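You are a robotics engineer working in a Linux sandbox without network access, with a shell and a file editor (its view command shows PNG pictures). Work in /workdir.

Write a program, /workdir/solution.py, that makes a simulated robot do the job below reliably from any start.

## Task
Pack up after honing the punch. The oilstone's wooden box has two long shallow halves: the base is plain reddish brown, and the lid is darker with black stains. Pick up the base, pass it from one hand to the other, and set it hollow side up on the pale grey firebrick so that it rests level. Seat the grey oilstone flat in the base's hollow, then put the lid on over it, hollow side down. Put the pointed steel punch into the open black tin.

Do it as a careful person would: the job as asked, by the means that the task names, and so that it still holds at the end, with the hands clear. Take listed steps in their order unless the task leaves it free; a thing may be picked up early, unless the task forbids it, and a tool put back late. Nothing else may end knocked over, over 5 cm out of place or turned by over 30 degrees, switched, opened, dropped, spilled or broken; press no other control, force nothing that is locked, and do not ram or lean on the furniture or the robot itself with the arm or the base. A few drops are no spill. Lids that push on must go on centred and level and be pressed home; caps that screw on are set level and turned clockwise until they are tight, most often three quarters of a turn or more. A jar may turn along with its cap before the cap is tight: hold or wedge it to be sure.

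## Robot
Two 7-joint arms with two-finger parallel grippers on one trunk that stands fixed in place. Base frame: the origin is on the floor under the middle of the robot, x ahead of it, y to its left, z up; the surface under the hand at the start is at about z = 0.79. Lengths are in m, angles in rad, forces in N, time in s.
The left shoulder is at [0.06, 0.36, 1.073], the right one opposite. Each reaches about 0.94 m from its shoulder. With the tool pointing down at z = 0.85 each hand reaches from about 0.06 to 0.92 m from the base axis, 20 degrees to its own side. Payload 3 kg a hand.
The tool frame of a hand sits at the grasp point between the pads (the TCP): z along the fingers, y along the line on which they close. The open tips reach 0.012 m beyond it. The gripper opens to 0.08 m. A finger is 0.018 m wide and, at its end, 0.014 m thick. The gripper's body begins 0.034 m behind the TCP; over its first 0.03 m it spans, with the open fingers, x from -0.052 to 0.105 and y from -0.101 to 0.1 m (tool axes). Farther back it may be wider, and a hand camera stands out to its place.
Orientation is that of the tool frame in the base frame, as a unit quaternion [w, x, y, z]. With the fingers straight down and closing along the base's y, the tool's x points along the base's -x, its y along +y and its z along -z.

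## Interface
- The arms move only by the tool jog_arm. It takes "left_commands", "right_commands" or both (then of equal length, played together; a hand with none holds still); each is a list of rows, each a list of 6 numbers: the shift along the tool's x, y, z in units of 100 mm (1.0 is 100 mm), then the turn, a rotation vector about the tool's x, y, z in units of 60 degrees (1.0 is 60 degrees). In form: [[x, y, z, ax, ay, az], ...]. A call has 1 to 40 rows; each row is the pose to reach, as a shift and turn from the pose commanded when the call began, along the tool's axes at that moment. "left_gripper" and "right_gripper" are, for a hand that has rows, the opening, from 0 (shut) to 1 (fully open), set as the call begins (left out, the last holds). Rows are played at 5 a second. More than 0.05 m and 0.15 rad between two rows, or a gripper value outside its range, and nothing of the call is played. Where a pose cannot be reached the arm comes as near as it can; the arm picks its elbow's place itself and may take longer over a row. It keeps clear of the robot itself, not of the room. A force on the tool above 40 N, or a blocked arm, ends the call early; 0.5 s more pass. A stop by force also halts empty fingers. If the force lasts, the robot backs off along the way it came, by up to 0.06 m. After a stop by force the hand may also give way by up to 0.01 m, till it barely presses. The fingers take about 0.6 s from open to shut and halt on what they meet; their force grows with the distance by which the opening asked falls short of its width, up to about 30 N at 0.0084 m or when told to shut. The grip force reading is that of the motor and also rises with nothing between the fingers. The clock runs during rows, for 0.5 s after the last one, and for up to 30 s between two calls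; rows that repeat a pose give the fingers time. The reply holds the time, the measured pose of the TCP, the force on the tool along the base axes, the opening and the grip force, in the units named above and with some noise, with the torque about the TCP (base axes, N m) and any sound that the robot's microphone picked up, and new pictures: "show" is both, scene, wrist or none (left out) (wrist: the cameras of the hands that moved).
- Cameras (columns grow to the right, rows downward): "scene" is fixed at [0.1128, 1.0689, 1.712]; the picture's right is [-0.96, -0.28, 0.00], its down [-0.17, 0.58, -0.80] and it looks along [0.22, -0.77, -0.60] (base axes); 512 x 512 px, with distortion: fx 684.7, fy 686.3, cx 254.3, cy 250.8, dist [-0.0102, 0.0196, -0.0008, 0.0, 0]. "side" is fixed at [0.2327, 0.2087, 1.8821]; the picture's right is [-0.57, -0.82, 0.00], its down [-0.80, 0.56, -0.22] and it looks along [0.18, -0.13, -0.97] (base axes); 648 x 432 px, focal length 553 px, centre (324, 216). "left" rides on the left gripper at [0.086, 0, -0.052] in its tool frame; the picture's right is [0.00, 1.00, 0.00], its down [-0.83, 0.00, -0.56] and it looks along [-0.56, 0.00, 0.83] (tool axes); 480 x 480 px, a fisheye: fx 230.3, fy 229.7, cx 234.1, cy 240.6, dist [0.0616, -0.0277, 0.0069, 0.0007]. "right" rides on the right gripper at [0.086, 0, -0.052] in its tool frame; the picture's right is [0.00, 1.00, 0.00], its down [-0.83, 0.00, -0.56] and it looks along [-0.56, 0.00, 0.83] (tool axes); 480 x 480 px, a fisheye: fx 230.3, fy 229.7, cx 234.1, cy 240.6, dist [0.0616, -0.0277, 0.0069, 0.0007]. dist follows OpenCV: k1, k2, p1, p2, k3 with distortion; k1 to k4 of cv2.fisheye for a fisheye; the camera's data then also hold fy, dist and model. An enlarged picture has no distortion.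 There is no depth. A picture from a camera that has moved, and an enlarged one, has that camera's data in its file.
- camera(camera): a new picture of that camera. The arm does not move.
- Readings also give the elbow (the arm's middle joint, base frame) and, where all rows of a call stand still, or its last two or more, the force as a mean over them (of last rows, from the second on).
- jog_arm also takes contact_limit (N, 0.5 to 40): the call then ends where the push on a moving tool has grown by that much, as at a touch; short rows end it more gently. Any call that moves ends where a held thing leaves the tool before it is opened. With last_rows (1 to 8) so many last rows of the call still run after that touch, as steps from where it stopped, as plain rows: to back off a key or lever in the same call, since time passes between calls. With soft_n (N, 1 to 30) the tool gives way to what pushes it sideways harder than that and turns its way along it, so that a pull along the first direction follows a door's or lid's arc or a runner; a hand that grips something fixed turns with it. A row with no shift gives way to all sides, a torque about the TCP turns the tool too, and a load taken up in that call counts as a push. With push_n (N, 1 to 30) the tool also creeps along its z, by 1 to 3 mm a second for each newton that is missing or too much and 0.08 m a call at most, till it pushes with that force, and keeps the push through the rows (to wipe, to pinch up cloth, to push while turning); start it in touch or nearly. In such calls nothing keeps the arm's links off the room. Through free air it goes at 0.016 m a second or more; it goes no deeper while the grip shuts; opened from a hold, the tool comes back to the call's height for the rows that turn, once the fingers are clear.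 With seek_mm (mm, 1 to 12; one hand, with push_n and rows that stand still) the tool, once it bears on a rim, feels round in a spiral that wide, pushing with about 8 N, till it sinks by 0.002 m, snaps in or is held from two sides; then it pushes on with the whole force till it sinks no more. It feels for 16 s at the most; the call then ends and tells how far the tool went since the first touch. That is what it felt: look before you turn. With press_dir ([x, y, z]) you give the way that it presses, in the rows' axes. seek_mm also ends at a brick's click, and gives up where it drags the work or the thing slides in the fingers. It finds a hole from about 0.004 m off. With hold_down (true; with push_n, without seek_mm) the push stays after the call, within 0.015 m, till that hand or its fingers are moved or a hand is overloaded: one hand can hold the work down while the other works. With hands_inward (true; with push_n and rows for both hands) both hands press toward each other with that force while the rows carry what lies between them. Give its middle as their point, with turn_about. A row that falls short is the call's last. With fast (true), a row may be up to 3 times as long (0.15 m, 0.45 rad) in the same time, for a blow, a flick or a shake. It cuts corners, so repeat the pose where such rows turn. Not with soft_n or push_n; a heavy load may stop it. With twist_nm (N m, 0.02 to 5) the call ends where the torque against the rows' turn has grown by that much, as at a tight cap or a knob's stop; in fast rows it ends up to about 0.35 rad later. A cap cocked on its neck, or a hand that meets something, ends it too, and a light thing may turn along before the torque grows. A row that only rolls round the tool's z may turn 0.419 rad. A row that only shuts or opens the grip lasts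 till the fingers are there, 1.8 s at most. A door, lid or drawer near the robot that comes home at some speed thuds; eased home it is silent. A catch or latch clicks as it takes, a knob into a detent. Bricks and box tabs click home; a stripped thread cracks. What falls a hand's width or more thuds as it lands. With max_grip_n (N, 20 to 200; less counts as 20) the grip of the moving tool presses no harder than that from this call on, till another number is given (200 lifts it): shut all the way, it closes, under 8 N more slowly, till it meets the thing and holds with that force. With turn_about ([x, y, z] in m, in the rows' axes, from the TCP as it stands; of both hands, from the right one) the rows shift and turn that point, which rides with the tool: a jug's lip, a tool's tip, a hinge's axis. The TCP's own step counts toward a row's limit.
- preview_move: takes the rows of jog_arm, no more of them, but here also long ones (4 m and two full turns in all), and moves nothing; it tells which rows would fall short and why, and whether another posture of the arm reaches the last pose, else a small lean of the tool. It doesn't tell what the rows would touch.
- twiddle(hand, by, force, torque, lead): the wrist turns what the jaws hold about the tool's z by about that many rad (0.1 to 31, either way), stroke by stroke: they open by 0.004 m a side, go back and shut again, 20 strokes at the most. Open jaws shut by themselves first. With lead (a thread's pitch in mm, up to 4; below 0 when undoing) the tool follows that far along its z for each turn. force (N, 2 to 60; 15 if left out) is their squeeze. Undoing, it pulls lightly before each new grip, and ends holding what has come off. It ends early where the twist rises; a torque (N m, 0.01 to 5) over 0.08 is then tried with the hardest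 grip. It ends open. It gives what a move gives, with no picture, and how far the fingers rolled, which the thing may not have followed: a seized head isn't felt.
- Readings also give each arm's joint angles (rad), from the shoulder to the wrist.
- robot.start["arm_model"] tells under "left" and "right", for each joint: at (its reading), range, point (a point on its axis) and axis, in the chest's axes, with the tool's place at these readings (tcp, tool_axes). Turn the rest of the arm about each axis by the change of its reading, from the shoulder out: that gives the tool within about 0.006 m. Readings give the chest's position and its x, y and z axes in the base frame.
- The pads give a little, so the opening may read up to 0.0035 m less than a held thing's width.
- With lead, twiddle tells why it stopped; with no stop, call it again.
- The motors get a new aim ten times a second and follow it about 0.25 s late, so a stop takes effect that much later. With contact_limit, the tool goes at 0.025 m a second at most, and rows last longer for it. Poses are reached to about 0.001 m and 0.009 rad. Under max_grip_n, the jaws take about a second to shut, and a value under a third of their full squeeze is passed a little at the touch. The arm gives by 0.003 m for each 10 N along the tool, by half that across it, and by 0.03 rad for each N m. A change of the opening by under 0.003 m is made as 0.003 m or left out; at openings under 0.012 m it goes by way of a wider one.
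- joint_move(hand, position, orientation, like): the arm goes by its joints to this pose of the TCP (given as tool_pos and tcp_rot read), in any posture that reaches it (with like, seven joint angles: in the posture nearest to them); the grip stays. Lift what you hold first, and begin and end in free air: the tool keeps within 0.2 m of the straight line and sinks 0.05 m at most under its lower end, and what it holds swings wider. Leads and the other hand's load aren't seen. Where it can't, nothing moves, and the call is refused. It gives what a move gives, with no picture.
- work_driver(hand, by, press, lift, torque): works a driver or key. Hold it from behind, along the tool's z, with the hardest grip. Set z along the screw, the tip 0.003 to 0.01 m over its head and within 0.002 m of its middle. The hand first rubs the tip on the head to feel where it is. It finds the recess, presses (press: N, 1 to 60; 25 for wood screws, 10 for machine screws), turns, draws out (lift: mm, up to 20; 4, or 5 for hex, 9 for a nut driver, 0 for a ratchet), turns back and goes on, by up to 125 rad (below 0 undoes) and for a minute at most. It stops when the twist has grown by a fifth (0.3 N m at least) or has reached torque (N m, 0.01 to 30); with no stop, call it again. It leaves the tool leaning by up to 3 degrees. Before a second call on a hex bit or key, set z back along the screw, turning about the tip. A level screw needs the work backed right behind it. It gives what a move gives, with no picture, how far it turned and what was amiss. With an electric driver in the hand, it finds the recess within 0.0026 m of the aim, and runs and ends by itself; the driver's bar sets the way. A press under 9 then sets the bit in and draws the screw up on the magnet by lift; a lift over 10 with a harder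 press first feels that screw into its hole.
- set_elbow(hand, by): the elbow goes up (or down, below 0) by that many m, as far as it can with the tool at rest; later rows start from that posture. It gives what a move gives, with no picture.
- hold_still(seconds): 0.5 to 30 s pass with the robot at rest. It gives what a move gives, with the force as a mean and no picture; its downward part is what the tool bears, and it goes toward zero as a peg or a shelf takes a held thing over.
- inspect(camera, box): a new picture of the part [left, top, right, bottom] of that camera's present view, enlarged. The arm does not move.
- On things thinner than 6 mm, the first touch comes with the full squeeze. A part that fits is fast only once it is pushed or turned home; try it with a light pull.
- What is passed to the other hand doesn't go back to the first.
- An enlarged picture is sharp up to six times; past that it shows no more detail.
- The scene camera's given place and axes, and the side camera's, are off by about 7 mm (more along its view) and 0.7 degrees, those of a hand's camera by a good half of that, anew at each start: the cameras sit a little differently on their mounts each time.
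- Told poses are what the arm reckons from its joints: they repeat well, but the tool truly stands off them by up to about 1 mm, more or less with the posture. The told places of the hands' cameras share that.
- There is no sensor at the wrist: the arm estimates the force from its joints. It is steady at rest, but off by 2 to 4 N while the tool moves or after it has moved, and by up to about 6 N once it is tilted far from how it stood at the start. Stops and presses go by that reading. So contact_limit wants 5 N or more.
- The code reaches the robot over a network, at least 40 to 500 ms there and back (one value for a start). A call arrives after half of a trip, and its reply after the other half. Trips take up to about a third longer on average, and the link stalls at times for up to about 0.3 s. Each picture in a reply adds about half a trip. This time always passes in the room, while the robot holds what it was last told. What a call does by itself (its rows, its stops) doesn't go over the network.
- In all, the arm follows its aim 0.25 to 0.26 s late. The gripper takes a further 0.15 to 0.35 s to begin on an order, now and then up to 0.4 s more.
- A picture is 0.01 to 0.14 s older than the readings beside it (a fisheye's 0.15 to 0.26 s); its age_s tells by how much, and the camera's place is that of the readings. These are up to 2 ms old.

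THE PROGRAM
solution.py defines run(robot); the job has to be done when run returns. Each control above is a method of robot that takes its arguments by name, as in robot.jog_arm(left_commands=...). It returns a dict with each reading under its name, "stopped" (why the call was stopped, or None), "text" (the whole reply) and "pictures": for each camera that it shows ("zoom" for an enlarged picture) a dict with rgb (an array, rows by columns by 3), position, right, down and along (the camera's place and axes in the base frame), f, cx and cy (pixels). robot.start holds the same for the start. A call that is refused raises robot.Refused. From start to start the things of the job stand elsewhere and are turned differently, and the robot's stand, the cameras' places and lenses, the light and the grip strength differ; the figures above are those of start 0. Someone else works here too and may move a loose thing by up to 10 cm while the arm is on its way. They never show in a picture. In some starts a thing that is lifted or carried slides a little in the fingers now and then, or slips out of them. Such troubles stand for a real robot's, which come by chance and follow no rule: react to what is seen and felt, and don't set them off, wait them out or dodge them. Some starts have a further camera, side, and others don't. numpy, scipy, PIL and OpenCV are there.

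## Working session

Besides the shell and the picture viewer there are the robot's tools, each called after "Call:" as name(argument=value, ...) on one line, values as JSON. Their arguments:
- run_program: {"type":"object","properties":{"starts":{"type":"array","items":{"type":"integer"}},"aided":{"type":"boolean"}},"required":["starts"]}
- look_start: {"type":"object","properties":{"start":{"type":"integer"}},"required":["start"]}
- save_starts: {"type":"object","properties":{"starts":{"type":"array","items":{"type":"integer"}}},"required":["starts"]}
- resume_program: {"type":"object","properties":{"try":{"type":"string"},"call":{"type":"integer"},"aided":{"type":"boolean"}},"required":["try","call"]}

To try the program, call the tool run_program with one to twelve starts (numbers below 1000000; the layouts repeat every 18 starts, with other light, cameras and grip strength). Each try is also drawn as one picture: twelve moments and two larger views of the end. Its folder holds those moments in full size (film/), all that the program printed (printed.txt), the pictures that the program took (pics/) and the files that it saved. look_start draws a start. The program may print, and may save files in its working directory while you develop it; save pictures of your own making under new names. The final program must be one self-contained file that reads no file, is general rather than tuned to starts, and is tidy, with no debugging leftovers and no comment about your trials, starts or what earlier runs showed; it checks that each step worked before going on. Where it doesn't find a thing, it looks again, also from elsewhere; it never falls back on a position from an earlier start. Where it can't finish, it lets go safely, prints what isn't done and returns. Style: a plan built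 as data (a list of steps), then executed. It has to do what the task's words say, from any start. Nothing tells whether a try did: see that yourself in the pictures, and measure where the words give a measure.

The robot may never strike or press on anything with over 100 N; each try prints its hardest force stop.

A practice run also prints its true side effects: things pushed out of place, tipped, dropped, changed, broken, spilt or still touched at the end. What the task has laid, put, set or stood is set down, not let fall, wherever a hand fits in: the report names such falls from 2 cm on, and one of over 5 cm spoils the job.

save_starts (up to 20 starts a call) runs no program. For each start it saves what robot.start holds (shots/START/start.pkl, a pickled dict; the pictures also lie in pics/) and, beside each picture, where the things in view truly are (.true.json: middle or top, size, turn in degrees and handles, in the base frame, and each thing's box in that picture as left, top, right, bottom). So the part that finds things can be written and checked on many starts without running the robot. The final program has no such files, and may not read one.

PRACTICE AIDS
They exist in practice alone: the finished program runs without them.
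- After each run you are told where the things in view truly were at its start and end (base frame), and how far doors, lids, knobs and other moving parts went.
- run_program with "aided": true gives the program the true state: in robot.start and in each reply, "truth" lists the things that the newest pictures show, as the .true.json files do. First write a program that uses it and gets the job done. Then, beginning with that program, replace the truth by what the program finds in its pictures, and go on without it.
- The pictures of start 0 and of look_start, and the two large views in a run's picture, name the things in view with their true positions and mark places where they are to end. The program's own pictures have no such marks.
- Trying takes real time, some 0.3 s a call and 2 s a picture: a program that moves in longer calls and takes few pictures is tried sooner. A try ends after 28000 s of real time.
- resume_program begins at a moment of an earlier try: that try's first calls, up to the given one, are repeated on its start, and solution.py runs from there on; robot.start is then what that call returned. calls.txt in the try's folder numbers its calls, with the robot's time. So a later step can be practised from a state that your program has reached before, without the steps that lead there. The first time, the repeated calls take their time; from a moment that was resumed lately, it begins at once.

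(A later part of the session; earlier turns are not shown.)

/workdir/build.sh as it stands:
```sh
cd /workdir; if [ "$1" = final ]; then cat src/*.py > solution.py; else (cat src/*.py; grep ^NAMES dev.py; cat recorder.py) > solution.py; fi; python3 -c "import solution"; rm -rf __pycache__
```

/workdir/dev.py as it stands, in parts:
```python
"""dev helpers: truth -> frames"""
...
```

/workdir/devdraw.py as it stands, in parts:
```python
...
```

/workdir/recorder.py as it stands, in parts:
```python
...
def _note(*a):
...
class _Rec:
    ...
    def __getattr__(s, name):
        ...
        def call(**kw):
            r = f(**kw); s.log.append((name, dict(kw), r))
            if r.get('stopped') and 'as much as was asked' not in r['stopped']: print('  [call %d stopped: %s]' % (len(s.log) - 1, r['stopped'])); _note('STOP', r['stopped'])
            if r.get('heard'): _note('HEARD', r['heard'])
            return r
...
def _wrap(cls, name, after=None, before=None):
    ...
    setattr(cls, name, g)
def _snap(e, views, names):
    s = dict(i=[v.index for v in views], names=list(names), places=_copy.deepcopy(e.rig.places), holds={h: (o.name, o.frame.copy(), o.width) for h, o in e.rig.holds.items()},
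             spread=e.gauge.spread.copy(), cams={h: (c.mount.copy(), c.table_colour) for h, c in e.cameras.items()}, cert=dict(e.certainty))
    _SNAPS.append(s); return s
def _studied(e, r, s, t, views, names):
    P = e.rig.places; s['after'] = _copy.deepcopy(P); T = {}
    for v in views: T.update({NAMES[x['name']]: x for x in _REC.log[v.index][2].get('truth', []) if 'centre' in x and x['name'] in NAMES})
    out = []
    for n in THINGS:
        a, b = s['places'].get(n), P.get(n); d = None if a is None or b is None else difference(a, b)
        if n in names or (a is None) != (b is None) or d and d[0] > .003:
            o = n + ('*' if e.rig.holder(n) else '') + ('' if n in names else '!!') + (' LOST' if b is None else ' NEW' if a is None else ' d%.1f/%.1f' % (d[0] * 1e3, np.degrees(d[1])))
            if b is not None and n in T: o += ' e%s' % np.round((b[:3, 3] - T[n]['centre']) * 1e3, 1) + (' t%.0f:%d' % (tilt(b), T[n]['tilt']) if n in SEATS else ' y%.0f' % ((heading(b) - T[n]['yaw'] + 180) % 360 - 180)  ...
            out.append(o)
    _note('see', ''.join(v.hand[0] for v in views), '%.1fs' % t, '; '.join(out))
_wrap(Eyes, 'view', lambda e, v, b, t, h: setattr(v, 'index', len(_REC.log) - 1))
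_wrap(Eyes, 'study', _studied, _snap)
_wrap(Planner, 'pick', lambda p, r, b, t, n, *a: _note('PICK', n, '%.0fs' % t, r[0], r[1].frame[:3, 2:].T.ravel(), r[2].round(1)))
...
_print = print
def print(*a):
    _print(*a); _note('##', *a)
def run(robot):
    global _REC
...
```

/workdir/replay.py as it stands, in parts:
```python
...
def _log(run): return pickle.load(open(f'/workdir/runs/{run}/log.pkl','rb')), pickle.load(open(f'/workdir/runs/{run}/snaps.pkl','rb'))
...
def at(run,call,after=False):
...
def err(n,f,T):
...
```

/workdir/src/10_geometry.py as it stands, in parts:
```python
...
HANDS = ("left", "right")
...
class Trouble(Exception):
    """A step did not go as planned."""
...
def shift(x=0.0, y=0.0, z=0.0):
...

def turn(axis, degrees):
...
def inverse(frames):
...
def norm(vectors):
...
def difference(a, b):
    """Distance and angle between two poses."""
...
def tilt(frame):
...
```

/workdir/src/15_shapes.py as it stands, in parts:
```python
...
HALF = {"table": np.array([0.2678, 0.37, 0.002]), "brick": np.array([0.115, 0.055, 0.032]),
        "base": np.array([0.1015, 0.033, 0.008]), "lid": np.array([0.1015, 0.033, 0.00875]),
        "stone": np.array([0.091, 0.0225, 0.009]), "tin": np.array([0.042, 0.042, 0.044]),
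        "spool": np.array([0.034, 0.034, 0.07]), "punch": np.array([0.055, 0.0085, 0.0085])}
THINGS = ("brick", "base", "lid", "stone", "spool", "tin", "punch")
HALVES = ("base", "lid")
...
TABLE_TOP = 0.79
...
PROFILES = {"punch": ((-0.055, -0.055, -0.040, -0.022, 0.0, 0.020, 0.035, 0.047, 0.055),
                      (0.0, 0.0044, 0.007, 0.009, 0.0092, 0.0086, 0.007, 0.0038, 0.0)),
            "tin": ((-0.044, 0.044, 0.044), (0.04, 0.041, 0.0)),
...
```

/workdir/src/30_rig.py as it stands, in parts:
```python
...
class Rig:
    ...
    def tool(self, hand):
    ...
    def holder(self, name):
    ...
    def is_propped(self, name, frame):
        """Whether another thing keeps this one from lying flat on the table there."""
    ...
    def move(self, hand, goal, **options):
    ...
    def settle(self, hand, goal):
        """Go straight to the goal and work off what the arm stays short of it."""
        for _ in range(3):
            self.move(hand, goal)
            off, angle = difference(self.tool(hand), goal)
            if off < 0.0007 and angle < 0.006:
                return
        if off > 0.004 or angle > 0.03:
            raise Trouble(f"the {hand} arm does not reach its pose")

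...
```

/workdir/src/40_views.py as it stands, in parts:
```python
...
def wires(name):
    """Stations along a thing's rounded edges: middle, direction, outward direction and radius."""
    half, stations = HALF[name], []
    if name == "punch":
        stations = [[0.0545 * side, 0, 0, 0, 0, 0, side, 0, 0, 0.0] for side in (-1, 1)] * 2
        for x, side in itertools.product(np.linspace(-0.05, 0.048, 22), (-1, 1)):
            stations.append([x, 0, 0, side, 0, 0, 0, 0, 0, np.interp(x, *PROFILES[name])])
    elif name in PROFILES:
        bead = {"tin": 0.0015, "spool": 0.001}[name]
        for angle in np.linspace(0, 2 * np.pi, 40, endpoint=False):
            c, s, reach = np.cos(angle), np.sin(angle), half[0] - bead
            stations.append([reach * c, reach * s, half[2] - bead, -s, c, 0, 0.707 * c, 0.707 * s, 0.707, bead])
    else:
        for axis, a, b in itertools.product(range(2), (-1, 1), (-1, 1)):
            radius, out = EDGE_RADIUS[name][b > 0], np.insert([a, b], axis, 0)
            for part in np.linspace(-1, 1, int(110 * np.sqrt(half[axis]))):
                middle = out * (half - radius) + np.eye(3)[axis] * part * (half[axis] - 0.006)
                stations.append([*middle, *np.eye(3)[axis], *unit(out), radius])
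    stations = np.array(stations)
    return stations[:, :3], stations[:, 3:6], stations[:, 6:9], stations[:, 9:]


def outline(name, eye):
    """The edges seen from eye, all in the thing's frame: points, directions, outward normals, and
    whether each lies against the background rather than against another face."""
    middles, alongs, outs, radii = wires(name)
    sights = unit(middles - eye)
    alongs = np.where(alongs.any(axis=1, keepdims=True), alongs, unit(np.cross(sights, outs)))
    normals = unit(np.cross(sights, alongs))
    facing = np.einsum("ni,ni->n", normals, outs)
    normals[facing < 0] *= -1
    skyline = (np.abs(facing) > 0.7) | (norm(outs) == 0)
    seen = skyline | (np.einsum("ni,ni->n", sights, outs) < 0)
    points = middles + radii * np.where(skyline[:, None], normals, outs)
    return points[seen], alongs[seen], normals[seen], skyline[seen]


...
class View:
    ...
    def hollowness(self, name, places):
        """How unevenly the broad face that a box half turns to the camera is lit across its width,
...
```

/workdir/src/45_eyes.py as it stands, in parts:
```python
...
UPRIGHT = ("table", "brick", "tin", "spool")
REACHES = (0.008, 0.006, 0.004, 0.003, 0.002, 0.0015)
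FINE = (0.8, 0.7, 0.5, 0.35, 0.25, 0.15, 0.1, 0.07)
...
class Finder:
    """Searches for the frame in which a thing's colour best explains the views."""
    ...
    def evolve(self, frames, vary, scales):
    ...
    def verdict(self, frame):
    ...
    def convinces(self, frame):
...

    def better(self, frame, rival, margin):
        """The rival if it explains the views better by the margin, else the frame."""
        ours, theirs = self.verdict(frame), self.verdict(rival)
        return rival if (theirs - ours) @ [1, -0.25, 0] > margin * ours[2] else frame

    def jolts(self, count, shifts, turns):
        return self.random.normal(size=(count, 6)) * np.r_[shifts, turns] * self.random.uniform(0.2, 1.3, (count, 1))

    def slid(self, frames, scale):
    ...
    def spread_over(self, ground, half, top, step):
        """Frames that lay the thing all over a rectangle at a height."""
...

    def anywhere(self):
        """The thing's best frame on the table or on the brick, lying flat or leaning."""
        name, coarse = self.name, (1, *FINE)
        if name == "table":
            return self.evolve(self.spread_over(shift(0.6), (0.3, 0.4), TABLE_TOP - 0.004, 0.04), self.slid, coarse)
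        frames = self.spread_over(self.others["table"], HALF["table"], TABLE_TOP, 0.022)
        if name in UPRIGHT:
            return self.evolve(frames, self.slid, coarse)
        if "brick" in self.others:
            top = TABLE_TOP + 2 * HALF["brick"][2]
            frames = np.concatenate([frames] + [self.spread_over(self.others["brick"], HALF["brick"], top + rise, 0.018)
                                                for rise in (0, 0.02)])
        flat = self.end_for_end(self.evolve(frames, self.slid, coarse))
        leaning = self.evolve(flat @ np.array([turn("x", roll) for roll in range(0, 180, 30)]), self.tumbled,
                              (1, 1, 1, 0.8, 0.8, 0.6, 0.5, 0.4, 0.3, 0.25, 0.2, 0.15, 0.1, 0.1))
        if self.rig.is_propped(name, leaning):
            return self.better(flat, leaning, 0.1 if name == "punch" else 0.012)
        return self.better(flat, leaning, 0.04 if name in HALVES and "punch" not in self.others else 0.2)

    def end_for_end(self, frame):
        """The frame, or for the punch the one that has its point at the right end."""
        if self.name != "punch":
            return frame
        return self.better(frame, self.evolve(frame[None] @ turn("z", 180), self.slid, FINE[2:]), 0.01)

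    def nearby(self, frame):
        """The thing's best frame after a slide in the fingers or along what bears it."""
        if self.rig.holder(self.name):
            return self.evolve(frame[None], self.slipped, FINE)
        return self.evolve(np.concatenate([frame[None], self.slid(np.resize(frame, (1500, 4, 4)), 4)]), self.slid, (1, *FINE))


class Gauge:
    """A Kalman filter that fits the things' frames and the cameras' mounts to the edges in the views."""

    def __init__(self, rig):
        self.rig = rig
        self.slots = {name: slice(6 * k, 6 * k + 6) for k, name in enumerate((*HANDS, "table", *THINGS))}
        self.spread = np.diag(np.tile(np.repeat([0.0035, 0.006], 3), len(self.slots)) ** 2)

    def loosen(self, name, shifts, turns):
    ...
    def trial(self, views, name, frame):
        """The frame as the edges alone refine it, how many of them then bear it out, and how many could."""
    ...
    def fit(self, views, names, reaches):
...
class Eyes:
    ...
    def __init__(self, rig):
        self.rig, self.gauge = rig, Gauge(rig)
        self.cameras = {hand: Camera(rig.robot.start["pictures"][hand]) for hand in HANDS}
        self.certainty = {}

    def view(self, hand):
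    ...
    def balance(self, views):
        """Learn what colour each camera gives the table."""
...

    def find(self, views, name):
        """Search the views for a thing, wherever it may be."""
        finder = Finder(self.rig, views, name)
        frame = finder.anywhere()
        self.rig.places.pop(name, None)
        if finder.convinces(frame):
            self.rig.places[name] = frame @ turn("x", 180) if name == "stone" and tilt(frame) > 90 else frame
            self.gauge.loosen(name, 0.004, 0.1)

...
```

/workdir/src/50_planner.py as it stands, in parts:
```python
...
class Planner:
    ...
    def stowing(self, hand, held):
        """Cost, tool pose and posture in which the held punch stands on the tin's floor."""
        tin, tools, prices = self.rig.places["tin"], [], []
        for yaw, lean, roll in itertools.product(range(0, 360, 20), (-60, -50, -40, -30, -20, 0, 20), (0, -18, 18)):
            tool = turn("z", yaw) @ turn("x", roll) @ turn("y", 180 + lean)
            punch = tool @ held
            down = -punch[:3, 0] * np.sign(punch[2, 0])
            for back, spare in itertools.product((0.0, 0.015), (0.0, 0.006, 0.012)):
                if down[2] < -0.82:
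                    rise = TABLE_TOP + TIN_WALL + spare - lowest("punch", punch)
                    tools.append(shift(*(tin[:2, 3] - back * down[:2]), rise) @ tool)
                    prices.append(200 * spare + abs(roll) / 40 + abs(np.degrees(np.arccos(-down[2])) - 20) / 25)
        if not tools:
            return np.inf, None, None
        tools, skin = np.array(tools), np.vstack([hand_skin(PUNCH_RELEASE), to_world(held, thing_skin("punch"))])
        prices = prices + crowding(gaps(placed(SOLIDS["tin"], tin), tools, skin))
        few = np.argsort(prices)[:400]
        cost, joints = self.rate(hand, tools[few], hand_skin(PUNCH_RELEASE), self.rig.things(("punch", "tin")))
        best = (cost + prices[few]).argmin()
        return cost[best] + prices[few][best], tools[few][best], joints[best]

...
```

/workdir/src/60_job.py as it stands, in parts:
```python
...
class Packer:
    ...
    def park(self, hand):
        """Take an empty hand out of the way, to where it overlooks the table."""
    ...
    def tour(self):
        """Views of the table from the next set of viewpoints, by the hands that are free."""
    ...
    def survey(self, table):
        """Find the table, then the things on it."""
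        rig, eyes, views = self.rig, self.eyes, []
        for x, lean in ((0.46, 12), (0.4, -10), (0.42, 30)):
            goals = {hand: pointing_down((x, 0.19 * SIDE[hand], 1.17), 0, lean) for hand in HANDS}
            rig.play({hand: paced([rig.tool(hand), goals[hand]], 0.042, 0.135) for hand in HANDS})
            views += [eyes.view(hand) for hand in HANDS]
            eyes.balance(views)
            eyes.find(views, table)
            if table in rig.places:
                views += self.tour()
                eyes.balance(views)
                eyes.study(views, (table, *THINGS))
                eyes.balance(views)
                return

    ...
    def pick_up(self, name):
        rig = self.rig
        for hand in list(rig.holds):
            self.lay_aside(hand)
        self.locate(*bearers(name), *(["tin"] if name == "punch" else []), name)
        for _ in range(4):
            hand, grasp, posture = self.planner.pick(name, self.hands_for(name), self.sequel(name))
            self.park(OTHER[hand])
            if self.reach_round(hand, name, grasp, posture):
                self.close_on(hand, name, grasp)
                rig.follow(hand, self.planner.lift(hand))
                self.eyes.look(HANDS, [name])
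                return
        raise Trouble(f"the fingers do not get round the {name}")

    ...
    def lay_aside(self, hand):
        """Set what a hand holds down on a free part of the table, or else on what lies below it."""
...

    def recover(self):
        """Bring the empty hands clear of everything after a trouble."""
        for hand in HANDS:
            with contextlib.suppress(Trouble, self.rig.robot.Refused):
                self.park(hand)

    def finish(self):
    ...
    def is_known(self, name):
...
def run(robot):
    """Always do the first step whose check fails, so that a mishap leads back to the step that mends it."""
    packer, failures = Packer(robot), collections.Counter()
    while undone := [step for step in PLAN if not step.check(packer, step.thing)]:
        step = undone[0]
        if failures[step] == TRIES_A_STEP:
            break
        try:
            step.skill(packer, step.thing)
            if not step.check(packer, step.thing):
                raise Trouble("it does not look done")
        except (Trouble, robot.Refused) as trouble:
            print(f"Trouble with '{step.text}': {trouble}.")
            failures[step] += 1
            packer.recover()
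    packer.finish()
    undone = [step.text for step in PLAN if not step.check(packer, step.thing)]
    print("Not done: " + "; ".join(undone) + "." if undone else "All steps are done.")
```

View /workdir/v/a.png

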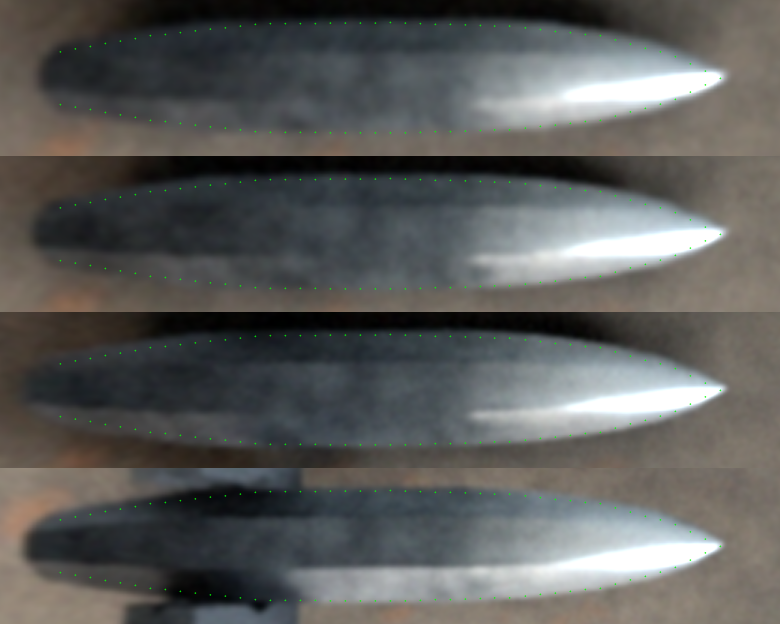

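```bash
cd /workdir; python3 - <<'EOF'
p='/workdir/src/15_shapes.py'; s=open(p).read()
s=s.replace("(0.0, 0.0044, 0.007, 0.009, 0.0092, 0.0086, 0.007, 0.0038, 0.0)","(0.0, 0.0052, 0.0076, 0.009, 0.0093, 0.0089, 0.0073, 0.004, 0.0)")
open(p,'w').write(s)
p='/workdir/src/40_views.py'; s=open(p).read()
s=s.replace("stations = [[0.0545 * side, 0, 0, 0, 0, 0, side, 0, 0, 0.0] for side in (-1, 1)] * 2","stations = [[0.0545, 0, 0, 0, 0, 0, 1, 0, 0, 0.0], [-0.0485, 0, 0, 0, 0, 0, -1, 0, 0, 0.0078]] * 3")
s=s.replace('skyline = (np.abs(facing) > 0.7) | (norm(outs) == 0)','skyline = (np.abs(facing) > 0.7) | (name == "punch")')
open(p,'w').write(s)
p='/workdir/src/45_eyes.py'; s=open(p).read()
a=s.index('    def better(self'); b=s.index('    def jolts(')
s=s[:a]+s[b:]
a=s.index('    def anywhere(self'); b=s.index('class Gauge')
s=s[:a]+'''    def anywhere(self):
        """The thing's likely frames on the table or on the brick."""
        name = self.name
        if name == "table":
            return self.variants(self.spread_over(shift(0.6), (0.3, 0.4), TABLE_TOP - 0.004, 0.04))
        frames = [self.spread_over(self.others["table"], HALF["table"], TABLE_TOP, 0.022)]
        if "brick" in self.others and name not in UPRIGHT:
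            top = TABLE_TOP + 2 * HALF["brick"][2]
            frames += [self.spread_over(self.others["brick"], HALF["brick"], top + rise, 0.018) for rise in (0, 0.02)]
        return self.variants(np.concatenate(frames))

    def nearby(self, frame):
        """The thing's likely frames after a slide in the fingers or along what bears it."""
        if self.rig.holder(self.name):
            return [self.evolve(frame[None], self.slipped, scales) for scales in (FINE[2:], FINE, (2, 1.5, 1, *FINE))]
        return self.variants(np.concatenate([frame[None], self.slid(np.resize(frame, (1500, 4, 4)), 4)]))

    def variants(self, frames):
        """The best frame that sliding makes of these, then the same end for end or leaning, where that may be."""
        name = self.name
        found = [self.evolve(frames, self.slid, (1, *FINE))]
        if name == "punch":
            found.append(found[0] @ turn("z", 180))
        if name not in UPRIGHT:
            leaning = self.evolve(found[0] @ np.array([turn("x", roll) for roll in range(0, 180, 30)]), self.tumbled,
                                  (1, 1, 1, 0.8, 0.8, 0.6, 0.5, 0.4, 0.3, 0.25, 0.2, 0.15, 0.1, 0.1))
            if name != "punch" or self.rig.is_propped(name, leaning):
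                found.append(leaning @ turn("x", 180 * (leaning[:3, 2] @ found[0][:3, 2] < 0)))
        return [frame for frame in found if self.convinces(frame)]


'''+s[b:]
a=s.index('    def find(self, views, name):')
s=s[:a]+'''    def choose(self, views, name, frames):
        """Place a thing in the first of the frames whose edges no later one clearly beats."""
        places, best, mark = self.rig.places, None, -np.inf
        for frame, support, sought in (self.gauge.trial(views, name, frame) for frame in frames):
            if support - 0.4 * sought > mark:
                best, mark = frame, support - 0.37 * sought + 3
                self.fits[name] = (support + 3) / (sought + 3)
        if name not in places or np.greater(difference(places[name], best), (0.003, 0.05)).any():
            places[name] = best @ turn("x", 180 * (name == "stone" and tilt(best) > 135))
            self.gauge.loosen(name, 0.004, 0.05)

    def find(self, views, name):
        """Search the views for a thing, wherever it may be."""
        frames = Finder(self.rig, views, name).anywhere()
        self.rig.places.pop(name, None)
        self.certainty[name] = 0.0
        if frames:
            self.choose(views, name, frames)

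    def follow(self, views, name, closely):
        """Move a known thing to where the views show it, or forget its place if they speak against it."""
        rig, finder = self.rig, Finder(self.rig, views, name)
        frame = rig.places[name]
        votes, shown, cover = finder.verdict(frame)
        if shown < max(100, 0.1 * cover) or not closely and (votes > 0.3 * shown or shown < max(500, 0.5 * cover)):
            return
        self.choose(views, name, [frame])
        if self.fits[name] < (0.88 if closely else 0.6):
            self.choose(views, name, [frame, *finder.nearby(frame)])
        if closely and not rig.holder(name) and self.fits[name] < 0.55 and not finder.convinces(rig.places[name]):
            del rig.places[name]

    def tell_sides(self, views, name):
        """Turn a box half over if the views show its hollow on the other side."""
        uneven, cover = np.array([view.hollowness(name, self.rig.places) for view in views]).T
        self.certainty[name] += (np.minimum(uneven, 0.08) - 0.04) @ cover
        if self.certainty[name] < 0:
            self.certainty[name] *= -1
            self.rig.places[name] = self.rig.places[name] @ turn("x", 180)
            self.gauge.loosen(name, 0.004, 0.05)

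    def measure(self, views, names, reaches):
        rig = self.rig
        names = [name for name in names if name in rig.places]
        for name in names:
            self.gauge.loosen(name, *((0.003, 0.05) if rig.holder(name) else (0.001, 0.01)))
        self.gauge.fit(views, names, reaches)
        for name in set(names) & set(HALVES):
            self.tell_sides(views, name)
        for hand, hold in rig.holds.items():
            hold.frame = inverse(rig.tool(hand)) @ rig.places[hold.name]

    def take_stock(self, views):
        """Find everything, then once more with the neighbours and the cameras' mounts known."""
        for _ in range(2):
            self.gauge = Gauge(self.rig)
            self.balance(views)
            for name in ("table", *THINGS):
                self.find(views, name)
                if "table" not in self.rig.places:
                    return
            self.measure(views, ("table", *THINGS), REACHES)

    def study(self, views, names):
        """Check all known things against the views; find and measure the named ones."""
        rig = self.rig
        for name in sorted(set(rig.places) - {"table"}, key=lambda name: (not rig.holder(name), name not in names, name)):
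            self.follow(views, name, name in names)
        for name in names:
            if name not in rig.places:
                self.find(views, name)
        self.measure(views, names, REACHES[-3:])

    def look(self, hands, names):
        self.study([self.view(hand) for hand in hands], names)
        for name in names:
            if name not in self.rig.places:
                raise Trouble(f"the {name} is not where it was")


'''
s=s.replace("        self.certainty = {}\n","        self.certainty, self.fits = {}, {}\n")
open(p,'w').write(s)
p='/workdir/src/60_job.py'; s=open(p).read()
s=s.replace('''                views += self.tour()
                eyes.balance(views)
                eyes.study(views, (table, *THINGS))
                eyes.balance(views)
''','''                eyes.take_stock(views + self.tour())
''')
open(p,'w').write(s)
p='/workdir/recorder.py'; s=open(p).read()
s=s.replace("def _snap(e, views, names):","def _snap(e, views, names=THINGS):").replace("def _studied(e, r, s, t, views, names):","def _studied(e, r, s, t, views, names=THINGS):")
s=s.replace("_wrap(Eyes, 'study', _studied, _snap)","_wrap(Eyes, 'study', _studied, _snap); _wrap(Eyes, 'take_stock', _studied, _snap)")
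s=s.replace("            out.append(o)","            out.append(o + ' f%.0f' % (100 * e.fits.get(n, 0)))")
open(p,'w').write(s)
EOF
cat > /tmp/h.py <<'EOF'
exec(open('/workdir/replay.py').read())
R=[]
for run in ('008_start0','008_start4','008_start9','008_start13'):
    for s in _log(run)[1]:
        ns=[n for n in HALVES if n in s['names'] and n in s.get('after',{})]
        if not ns or 232<s['i'][-1]<288: continue
        e,V,s,T=at(run,s['i'][-1],True)
        for n in ns:
            f=e.rig.places[n]
            if n not in T or norm((f-T[n])[:3,3])>.003 or abs(tilt(T[n])-90)<10: continue
            flip=-1 if abs(tilt(f)-tilt(T[n]))>30 else 1
            for v in V:
                u,c=v.hollowness(n,e.rig.places)
                if c: R.append((n,c*flip>0,round(norm((v.eye-f)[:3,3]),2),round(u*1000),round(abs(c)/100)))
for n in HALVES:
    for h in (False,True): print(n,h,' '.join('%.2f:%d(%d)'%r[2:] for r in sorted(set(R)) if r[:2]==(n,h)))
EOF
python3 /tmp/h.py
```

```text
base False 0.08:25(652) 0.08:27(657) 0.10:10(450) 0.10:16(451) 0.12:13(323) 0.15:11(231) 0.19:11(37) 0.19:14(30) 0.19:14(33) 0.19:17(29) 0.20:12(52) 0.21:12(63) 0.22:12(48) 0.35:18(26) 0.35:37(25) 0.38:14(33) 0.39:11(35) 0.44:11(28) 0.44:41(28)
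base True 0.04:208(1003) 0.04:219(999) 0.04:221(974) 0.04:221(1008) 0.04:221(1017) 0.06:241(671) 0.09:246(365) 0.10:150(514) 0.10:231(538) 0.10:236(303) 0.10:238(507) 0.10:244(510) 0.11:110(386) 0.11:112(378) 0.11:123(400) 0.12:117(337) 0.12:136(367) 0.13:179(276) 0.13:198(275) 0.15:112(209) 0.15:128(217) 0.15:133(229) 0.15:249(232) 0.16:150(188) 0.18:228(79) 0.20:215(81) 0.33:102(45) 0.38:259(18) 0.38:261(16) 0.42:125(19) 0.45:35(6) 0.46:43(6) 0.48:36(7) 0.51:48(5) 0.52:43(5) 0.53:67(9) 0.57:32(8) 0.64:16(2) 0.67:24(2)
lid False 0.09:53(598) 0.09:56(619) 0.10:18(666) 0.10:19(672) 0.10:22(673) 0.10:45(668) 0.10:49(719) 0.11:14(401) 0.11:15(392) 0.11:18(401) 0.11:23(389) 0.11:23(417) 0.11:36(447) 0.11:39(432) 0.11:39(435) 0.11:72(458) 0.11:73(462) 0.12:30(335) 0.12:32(338) 0.13:14(281) 0.13:17(282) 0.13:36(325) 0.14:16(260) 0.14:22(234) 0.14:29(275) 0.15:27(235) 0.15:31(232) 0.15:46(209) 0.19:18(114) 0.36:9(42) 0.38:12(37) 0.38:13(38) 0.38:15(34) 0.38:18(36) 0.39:14(32) 0.41:31(28) 0.43:82(26) 0.44:12(27) 0.44:36(6) 0.46:38(6) 0.47:33(7) 0.48:26(15) 0.49:20(20) 0.52:32(17) 0.53:122(3) 0.54:63(13) 0.57:13(10) 0.57:24(12) 0.59:11(11) 0.61:18(10) 0.65:14(2) 0.66:12(2) 0.66:13(4) 0.72:25(6) 0.73:55(2) 0.85:13(1)
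lid True 0.12:255(292) 0.12:257(298) 0.12:263(297) 0.12:263(300)
```

```bash
cd /workdir; python3 - <<'EOF'
p='/workdir/src/45_eyes.py'; s=open(p).read()
s=s.replace('''        self.certainty[name] += (np.minimum(uneven, 0.08) - 0.04) @ cover
''','''        telling = np.interp(np.abs(cover), (2000, 12000), (0.045, 0.09))
        self.certainty[name] += np.log(np.clip(uneven / telling, 0.5, 2)) @ np.clip(cover, -6000, 6000)
''')
open(p,'w').write(s)
EOF
cat > /tmp/stock.py <<'EOF'
exec(open('/workdir/replay.py').read())
for run in sys.argv[1:]:
    e,V,s,T=at(run,0); t=time.time(); e.take_stock(V); P=e.rig.places
    print(run,'%.0fs'%(time.time()-t),' '.join(f"{n} {err(n,P[n],T)} f{e.fits[n]*100:.0f}"+(f" t{tilt(P[n]):.0f} c{e.certainty[n]:.0f}" if n in HALVES else '') if n in P else n+' LOST' for n in ('table',*THINGS)))
EOF
cat > /tmp/a.py <<'EOF'
exec(open('/workdir/replay.py').read())
for run,cs in (('008_start13',[27,40,228,231,317,320,322,335,310,222,226,314]),('008_start4',[14,16,33]),('008_start0',[14,19,29,86]),('008_start9',[58])):
  for c in cs:
    e,V,s,T=at(run,c); t=time.time(); e.study(V,s['names']); P=e.rig.places
    print(run[9:],c,'%.1fs'%(time.time()-t),' '.join(f"{n} {err(n,s['places'][n],T)}>{err(n,P[n],T)} f{e.fits.get(n,0)*100:.0f}" if n in P else n+' LOST' for n in s['places'] if n in s['names'] or n in e.fits))
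EOF
(python3 /tmp/stock.py 008_start0 008_start4 & python3 /tmp/stock.py 008_start9 008_start13; wait); python3 /tmp/a.py
```

```text
008_start0 25s table ? f96 brick 1/0 f93 base 1/0 f98 t175 c5940 lid 1/0 f91 t0 c8075 stone 1/0 f93 spool 5/0 f86 tin 1/0 f95 punch 0/y1 f76
008_start4 26s table ? f94 brick 1/0 f88 base 2/1 f78 t161 c6258 lid 2/0 f82 t0 c5287 stone 2/0 f91 spool 0/0 f85 tin 0/0 f95 punch 2/y7 f73
008_start9 26s table ? f96 brick 1/0 f96 base 1/0 f96 t176 c6199 lid 1/0 f87 t0 c7732 stone 0/0 f95 spool 3/0 f83 tin 1/0 f93 punch 6/y179 f71
008_start13 25s table ? f95 brick 1/0 f93 base 2/0 f84 t90 c520 lid 1/0 f84 t0 c7499 stone 0/0 f93 spool 2/0 f83 tin 2/0 f92 punch 5/y1 f47
13 27 0.9s base 13/0>1/0 f80
13 40 0.3s base 1/0>1/0 f92
13 228 0.2s lid 1/0>1/0 f96
13 231 0.5s lid 100/0>2/0 f93
13 317 0.4s punch 4/y1>1/y0 f91
13 320 0.4s punch 1/y1>1/y1 f85
13 322 0.4s punch 1/y1>1/y1 f75
13 335 0.9s punch 2/y179>3/y179 f66
13 310 0.2s lid 1/0>1/0 f95
13 222 0.3s stone 1/0>1/0 f93 base 0/0>0/0 f100
13 226 0.8s stone 1/0>1/0 f81 base 0/0>1/0 f90
13 314 0.7s lid 1/0>1/0 f80
4 14 0.3s base 10/18>10/18 f74
4 16 0.3s base 10/18>1/0 f89
4 33 0.4s base 14/18>16/11 f64
0 14 0.1s base 1/0>2/0 f96
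0 19 0.1s base 2/0>2/0 f95
0 29 1.0s base 2/1>1/1 f88
0 86 0.1s lid 1/0>1/0 f99
9 58 0.1s stone 0/0>1/0 f90
```

```bash
cd /workdir; python3 - <<'EOF'
p='/workdir/src/30_rig.py'; s=open(p).read()
s=s.replace('''        """Go straight to the goal and work off what the arm stays short of it."""
        for _ in range(3):
            self.move(hand, goal)
''','''        """Go gently to the goal and work off what the arm stays short of it."""
        for _ in range(3):
            self.move(hand, goal, contact_limit=14)
''')
open(p,'w').write(s)
p='/workdir/src/50_planner.py'; s=open(p).read()
s=s.replace("(0.0, 0.015), (0.0, 0.006, 0.012))","(0.0, 0.015), (0.0, 0.006, 0.012, 0.024))").replace("if down[2] < -0.82:","if down[2] < -0.8:")
open(p,'w').write(s)
p='/workdir/src/60_job.py'; s=open(p).read()
s=s.replace('''    def recover(self):
        """Bring the empty hands clear of everything after a trouble."""
        for hand in HANDS:
            with contextlib.suppress(Trouble, self.rig.robot.Refused):
                self.park(hand)
''','''    def clear_hands(self):
        for hand in HANDS:
            with contextlib.suppress(Trouble, self.rig.robot.Refused):
                self.park(hand)

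    def recover(self):
        """After a trouble, bring the empty hands clear and look at everything again."""
        self.clear_hands()
        if self.is_known("table") and len(self.rig.holds) < 2:
            with contextlib.suppress(Trouble, self.rig.robot.Refused):
                self.eyes.study(self.tour(), [name for name in THINGS if not (name == "punch" and self.stowed)])
''').replace('''                self.lay_aside(hand)
        self.recover()
''','''                self.lay_aside(hand)
        self.clear_hands()
''')
open(p,'w').write(s)
p='/workdir/recorder.py'; s=open(p).read()
s=s.replace("print('  [call %d stopped: %s]' % (len(s.log) - 1, r['stopped'])); _note('STOP', r['stopped'])","_note('STOP', r['stopped'][:90])")
s=s.replace("    _print(*a); _note('##', *a)","    _note('##', *a)\n    if not str(a[0]).startswith('Trouble'): _print(*a)")
open(p,'w').write(s)
EOF
cat > rep.sh <<'EOF'
# usage: rep.sh NNN  -> troubles and large errors
cd /workdir/runs; for d in $(ls -d $1_start* | sort -V); do echo "== $d calls $(wc -l < $d/calls.txt)"; python3 - $d <<'E2'
import sys,re
last=None;k=0
for l in open(sys.argv[1]+'/notes.txt'):
    o=None
    if re.search('##|STOP|HEARD',l): o=re.sub(r"## Trouble with '[^']*':",'#',l.strip())[:150]
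    elif ' see ' in l:
        bad=[]
        for p in l.split('s ',1)[1].split('; ') if 's ' in l else []:
            m=re.search(r'e\[([^\]]*)\]',p); t=re.search(r' t(\d+):(\d+)',p)
            if m and max(abs(float(x)) for x in m[1].split())>(6 if 'spool' in p or 'punch' in p else 3.2) or 'LOST' in p or '!!' in p or t and abs(int(t[1])-int(t[2]))>3: bad.append(p.strip())
        if bad: o=l[:4].strip()+' '+'; '.join(bad)
    if o and 'All steps' not in o:
        o=re.sub(' +',' ',o)
        if o[3:]!=last:
            k+=1
            if k<9 or 'Not done' in o: print('  ',o[:200])
        last=o[3:]
if k>8: print('   ... %d lines'%k)
E2
done
EOF
sh build.sh
```

```text
(no output)
```

Call:
run_program(starts=[0,1,2,3,4,5,6,9,13], aided=true)

```text
start 0: the program ran to its end; ended at 320 s after 139 calls; force stops 0; side effects: none; picture: runs/009_start0/film.png
truly, at the start (base frame, m): oilstone box middle [0.391, 0.23, 0.801], turned 1.0 degrees; old firebrick middle [0.371, 0.067, 0.822], turned -102.0 degrees; oilstone middle [0.543, 0.023, 0.799], turned -109.0 degrees; oilstone box top [0.391, 0.23, 0.802], turned 1.0 degrees; oilstone box lid middle [0.447, -0.198, 0.799], turned 5.0 degrees; slim centre punch middle [0.562, 0.357, 0.799], turned 11.0 degrees; old tin middle [0.667, 0.141, 0.834], turned 139.0 degrees; spool of binding wire middle [0.392, 0.29, 0.861], turned -90.0 degrees
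truly, at the end (base frame, m): oilstone box middle [0.371, 0.067, 0.862], turned -101.0 degrees; old firebrick middle [0.371, 0.067, 0.822], turned -102.0 degrees; oilstone middle [0.371, 0.067, 0.87], turned -101.0 degrees; oilstone box top [0.371, 0.067, 0.86], turned -101.0 degrees; oilstone box lid middle [0.37, 0.068, 0.879], turned 79.0 degrees; slim centre punch middle [0.662, 0.142, 0.838], turned 163.0 degrees; old tin middle [0.664, 0.142, 0.834], turned 140.0 degrees; spool of binding wire middle [0.393, 0.29, 0.861], turned -90.0 degrees
All steps are done.
real 702 cpu 78

start 1: the program ran to its end; ended at 364 s after 149 calls; force stops 0; side effects: none; picture: runs/009_start1/film.png
truly, at the start (base frame, m): oilstone box middle [0.508, 0.258, 0.801], turned 54.0 degrees; old firebrick middle [0.574, -0.009, 0.822], turned 14.0 degrees; oilstone middle [0.806, -0.019, 0.799], turned -81.0 degrees; oilstone box top [0.508, 0.258, 0.802], turned 54.0 degrees; oilstone box lid middle [0.486, -0.175, 0.799], turned -157.0 degrees; slim centre punch middle [0.742, 0.207, 0.799], turned -96.0 degrees; old tin middle [0.599, 0.215, 0.834], turned -158.0 degrees; spool of binding wire middle [0.492, 0.34, 0.861], turned -90.0 degrees
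truly, at the end (base frame, m): oilstone box middle [0.575, -0.008, 0.862], turned -165.0 degrees; old firebrick middle [0.574, -0.009, 0.822], turned 14.0 degrees; oilstone middle [0.574, -0.008, 0.87], turned 15.0 degrees; oilstone box top [0.575, -0.008, 0.86], turned -165.0 degrees; oilstone box lid middle [0.576, -0.008, 0.879], turned 15.0 degrees; slim centre punch middle [0.599, 0.215, 0.835], turned -22.0 degrees; old tin middle [0.597, 0.216, 0.834], turned -158.0 degrees; spool of binding wire middle [0.492, 0.34, 0.861], turned -90.0 degrees
All steps are done.
real 790 cpu 98

start 2: the program ran to its end; ended at 273 s after 134 calls; force stops 0; side effects: none; picture: runs/009_start2/film.png
truly, at the start (base frame, m): oilstone box middle [0.429, 0.144, 0.823], turned 8.0 degrees; old firebrick middle [0.452, 0.011, 0.822], turned 57.0 degrees; oilstone middle [0.652, -0.054, 0.799], turned -99.0 degrees; oilstone box top [0.429, 0.146, 0.823], turned 8.0 degrees; oilstone box lid middle [0.723, -0.357, 0.799], turned -9.0 degrees; slim centre punch middle [0.582, 0.228, 0.799], turned -98.0 degrees; old tin middle [0.705, 0.238, 0.834], turned 171.0 degrees; spool of binding wire middle [0.443, 0.19, 0.861], turned -90.0 degrees
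truly, at the end (base frame, m): oilstone box middle [0.452, 0.011, 0.862], turned -123.0 degrees; old firebrick middle [0.452, 0.011, 0.822], turned 57.0 degrees; oilstone middle [0.452, 0.011, 0.87], turned -123.0 degrees; oilstone box top [0.452, 0.011, 0.86], turned -123.0 degrees; oilstone box lid middle [0.451, 0.011, 0.879], turned -123.0 degrees; slim centre punch middle [0.698, 0.241, 0.838], turned 178.0 degrees; old tin middle [0.7, 0.238, 0.834], turned 172.0 degrees; spool of binding wire middle [0.442, 0.19, 0.861], turned -90.0 degrees
All steps are done.
real 639 cpu 78

start 3: the program ran to its end; ended at 205 s after 73 calls; force stops 0; side effects: none; picture: runs/009_start3/film.png
truly, at the start (base frame, m): oilstone box middle [0.441, 0.18, 0.801], turned 1.0 degrees; old firebrick middle [0.356, -0.013, 0.822], turned 90.0 degrees; oilstone middle [0.789, -0.204, 0.799], turned -110.0 degrees; oilstone box top [0.441, 0.18, 0.802], turned 1.0 degrees; oilstone box lid middle [0.587, -0.229, 0.799], turned -98.0 degrees; slim centre punch middle [0.694, 0.157, 0.799], turned 171.0 degrees; old tin middle [0.538, 0.049, 0.834], turned -153.0 degrees; spool of binding wire middle [0.442, 0.24, 0.861], turned -90.0 degrees
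truly, at the end (base frame, m): oilstone box middle [0.441, 0.18, 0.801], turned 1.0 degrees; old firebrick middle [0.356, -0.013, 0.822], turned 90.0 degrees; oilstone middle [0.789, -0.204, 0.799], turned -110.0 degrees; oilstone box top [0.441, 0.18, 0.802], turned 1.0 degrees; oilstone box lid middle [0.587, -0.229, 0.799], turned -98.0 degrees; slim centre punch middle [0.694, 0.157, 0.799], turned 171.0 degrees; old tin middle [0.538, 0.049, 0.834], turned -153.0 degrees; spool of binding wire middle [0.442, 0.24, 0.861], turned -90.0 degrees
Not done: pick up the base; pass the base to the other hand; set the base hollow side up on the firebrick; pick up the oilstone; seat the oilstone in the base; pick up the lid; put the lid on over the oilstone; pick up the punch; put the punch into the tin.
real 423 cpu 68

start 4: the program ran to its end; ended at 313 s after 145 calls; force stops 0; side effects: none; picture: runs/009_start4/film.png
truly, at the start (base frame, m): oilstone box middle [0.386, 0.174, 0.808], turned 7.0 degrees; old firebrick middle [0.375, -0.103, 0.822], turned 153.0 degrees; oilstone middle [0.719, -0.17, 0.799], turned 1.0 degrees; oilstone box top [0.386, 0.175, 0.809], turned 7.0 degrees; oilstone box lid middle [0.623, -0.331, 0.799], turned -157.0 degrees; slim centre punch middle [0.446, 0.155, 0.799], turned 169.0 degrees; old tin middle [0.648, 0.232, 0.834], turned 65.0 degrees; spool of binding wire middle [0.393, 0.24, 0.861], turned -90.0 degrees
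truly, at the end (base frame, m): oilstone box middle [0.383, -0.107, 0.862], turned 153.0 degrees; old firebrick middle [0.375, -0.103, 0.822], turned 153.0 degrees; oilstone middle [0.384, -0.109, 0.87], turned 154.0 degrees; oilstone box top [0.383, -0.107, 0.86], turned 153.0 degrees; oilstone box lid middle [0.383, -0.111, 0.879], turned -26.0 degrees; slim centre punch middle [0.649, 0.232, 0.835], turned 41.0 degrees; old tin middle [0.648, 0.231, 0.834], turned 66.0 degrees; spool of binding wire middle [0.393, 0.24, 0.861], turned -90.0 degrees
All steps are done.
real 668 cpu 80

start 5: the program ran to its end; ended at 304 s after 142 calls; force stops 0; side effects: none; picture: runs/009_start5/film.png
truly, at the start (base frame, m): oilstone box middle [0.491, 0.23, 0.801], turned 1.0 degrees; old firebrick middle [0.573, 0.119, 0.822], turned 16.0 degrees; oilstone middle [0.723, -0.048, 0.799], turned 175.0 degrees; oilstone box top [0.491, 0.23, 0.802], turned 1.0 degrees; oilstone box lid middle [0.696, -0.216, 0.799], turned -73.0 degrees; slim centre punch middle [0.842, 0.036, 0.799], turned -165.0 degrees; old tin middle [0.843, 0.302, 0.834], turned -88.0 degrees; spool of binding wire middle [0.492, 0.29, 0.861], turned -90.0 degrees
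truly, at the end (base frame, m): oilstone box middle [0.573, 0.119, 0.862], turned 16.0 degrees; old firebrick middle [0.573, 0.119, 0.822], turned 15.0 degrees; oilstone middle [0.573, 0.119, 0.87], turned -164.0 degrees; oilstone box top [0.573, 0.119, 0.86], turned 16.0 degrees; oilstone box lid middle [0.574, 0.119, 0.879], turned -165.0 degrees; slim centre punch middle [0.845, 0.305, 0.838], turned 39.0 degrees; old tin middle [0.844, 0.303, 0.834], turned -88.0 degrees; spool of binding wire middle [0.493, 0.29, 0.861], turned -90.0 degrees
All steps are done.
real 676 cpu 80

start 6: the program ran to its end; ended at 349 s after 172 calls; force stops 0; side effects: none; picture: runs/009_start6/film.png
truly, at the start (base frame, m): oilstone box middle [0.491, 0.28, 0.801], turned 1.0 degrees; old firebrick middle [0.502, 0.003, 0.822], turned -77.0 degrees; oilstone middle [0.706, 0.036, 0.799], turned 25.0 degrees; oilstone box top [0.491, 0.28, 0.802], turned 1.0 degrees; oilstone box lid middle [0.693, -0.209, 0.799], turned 63.0 degrees; slim centre punch middle [0.689, 0.339, 0.799], turned 150.0 degrees; old tin middle [0.73, 0.176, 0.834], turned -17.0 degrees; spool of binding wire middle [0.493, 0.34, 0.861], turned -90.0 degrees
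truly, at the end (base frame, m): oilstone box middle [0.502, 0.003, 0.862], turned -77.0 degrees; old firebrick middle [0.502, 0.003, 0.822], turned -77.0 degrees; oilstone middle [0.504, 0.003, 0.87], turned 102.0 degrees; oilstone box top [0.502, 0.003, 0.86], turned -77.0 degrees; oilstone box lid middle [0.502, 0.003, 0.879], turned 103.0 degrees; slim centre punch middle [0.729, 0.173, 0.835], turned 36.0 degrees; old tin middle [0.728, 0.172, 0.834], turned -18.0 degrees; spool of binding wire middle [0.493, 0.34, 0.861], turned -90.0 degrees
All steps are done.
real 733 cpu 86

start 9: the program ran to its end; ended at 516 s after 226 calls; force stops 0; side effects: none; picture: runs/009_start9/film.png
truly, at the start (base frame, m): oilstone box middle [0.449, 0.231, 0.805], turned 11.0 degrees; old firebrick middle [0.431, 0.132, 0.822], turned -172.0 degrees; oilstone middle [0.742, -0.121, 0.799], turned -82.0 degrees; oilstone box top [0.449, 0.231, 0.807], turned 11.0 degrees; oilstone box lid middle [0.587, -0.117, 0.799], turned -134.0 degrees; slim centre punch middle [0.597, 0.248, 0.799], turned -18.0 degrees; old tin middle [0.691, 0.085, 0.834], turned -155.0 degrees; spool of binding wire middle [0.443, 0.29, 0.861], turned -90.0 degrees
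truly, at the end (base frame, m): oilstone box middle [0.431, 0.132, 0.862], turned -172.0 degrees; old firebrick middle [0.431, 0.132, 0.822], turned -172.0 degrees; oilstone middle [0.432, 0.132, 0.87], turned -172.0 degrees; oilstone box top [0.431, 0.132, 0.86], turned -172.0 degrees; oilstone box lid middle [0.431, 0.131, 0.879], turned -172.0 degrees; slim centre punch middle [0.683, 0.072, 0.843], turned -120.0 degrees; old tin middle [0.689, 0.082, 0.834], turned -155.0 degrees; spool of binding wire middle [0.443, 0.29, 0.861], turned -90.0 degrees
Not done: pick up the punch; put the punch into the tin.
real 1000 cpu 129

start 13: the program ran to its end; ended at 398 s after 173 calls; force stops 0; side effects: none; picture: runs/009_start13/film.png
truly, at the start (base frame, m): oilstone box middle [0.432, 0.053, 0.823], turned 44.0 degrees; old firebrick middle [0.509, -0.082, 0.822], turned -86.0 degrees; oilstone middle [0.764, 0.036, 0.799], turned -130.0 degrees; oilstone box top [0.43, 0.054, 0.823], turned 44.0 degrees; oilstone box lid middle [0.809, -0.132, 0.799], turned -1.0 degrees; slim centre punch middle [0.755, 0.222, 0.799], turned 119.0 degrees; old tin middle [0.524, 0.228, 0.834], turned -159.0 degrees
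truly, at the end (base frame, m): oilstone box middle [0.508, -0.082, 0.862], turned 94.0 degrees; old firebrick middle [0.509, -0.082, 0.822], turned -86.0 degrees; oilstone middle [0.509, -0.081, 0.87], turned -86.0 degrees; oilstone box top [0.508, -0.082, 0.86], turned 94.0 degrees; oilstone box lid middle [0.511, -0.081, 0.879], turned -86.0 degrees; slim centre punch middle [0.526, 0.228, 0.835], turned -22.0 degrees; old tin middle [0.524, 0.228, 0.834], turned -160.0 degrees; spool of binding wire middle [0.391, 0.094, 0.861], turned -45.0 degrees
All steps are done.
real 810 cpu 88
```

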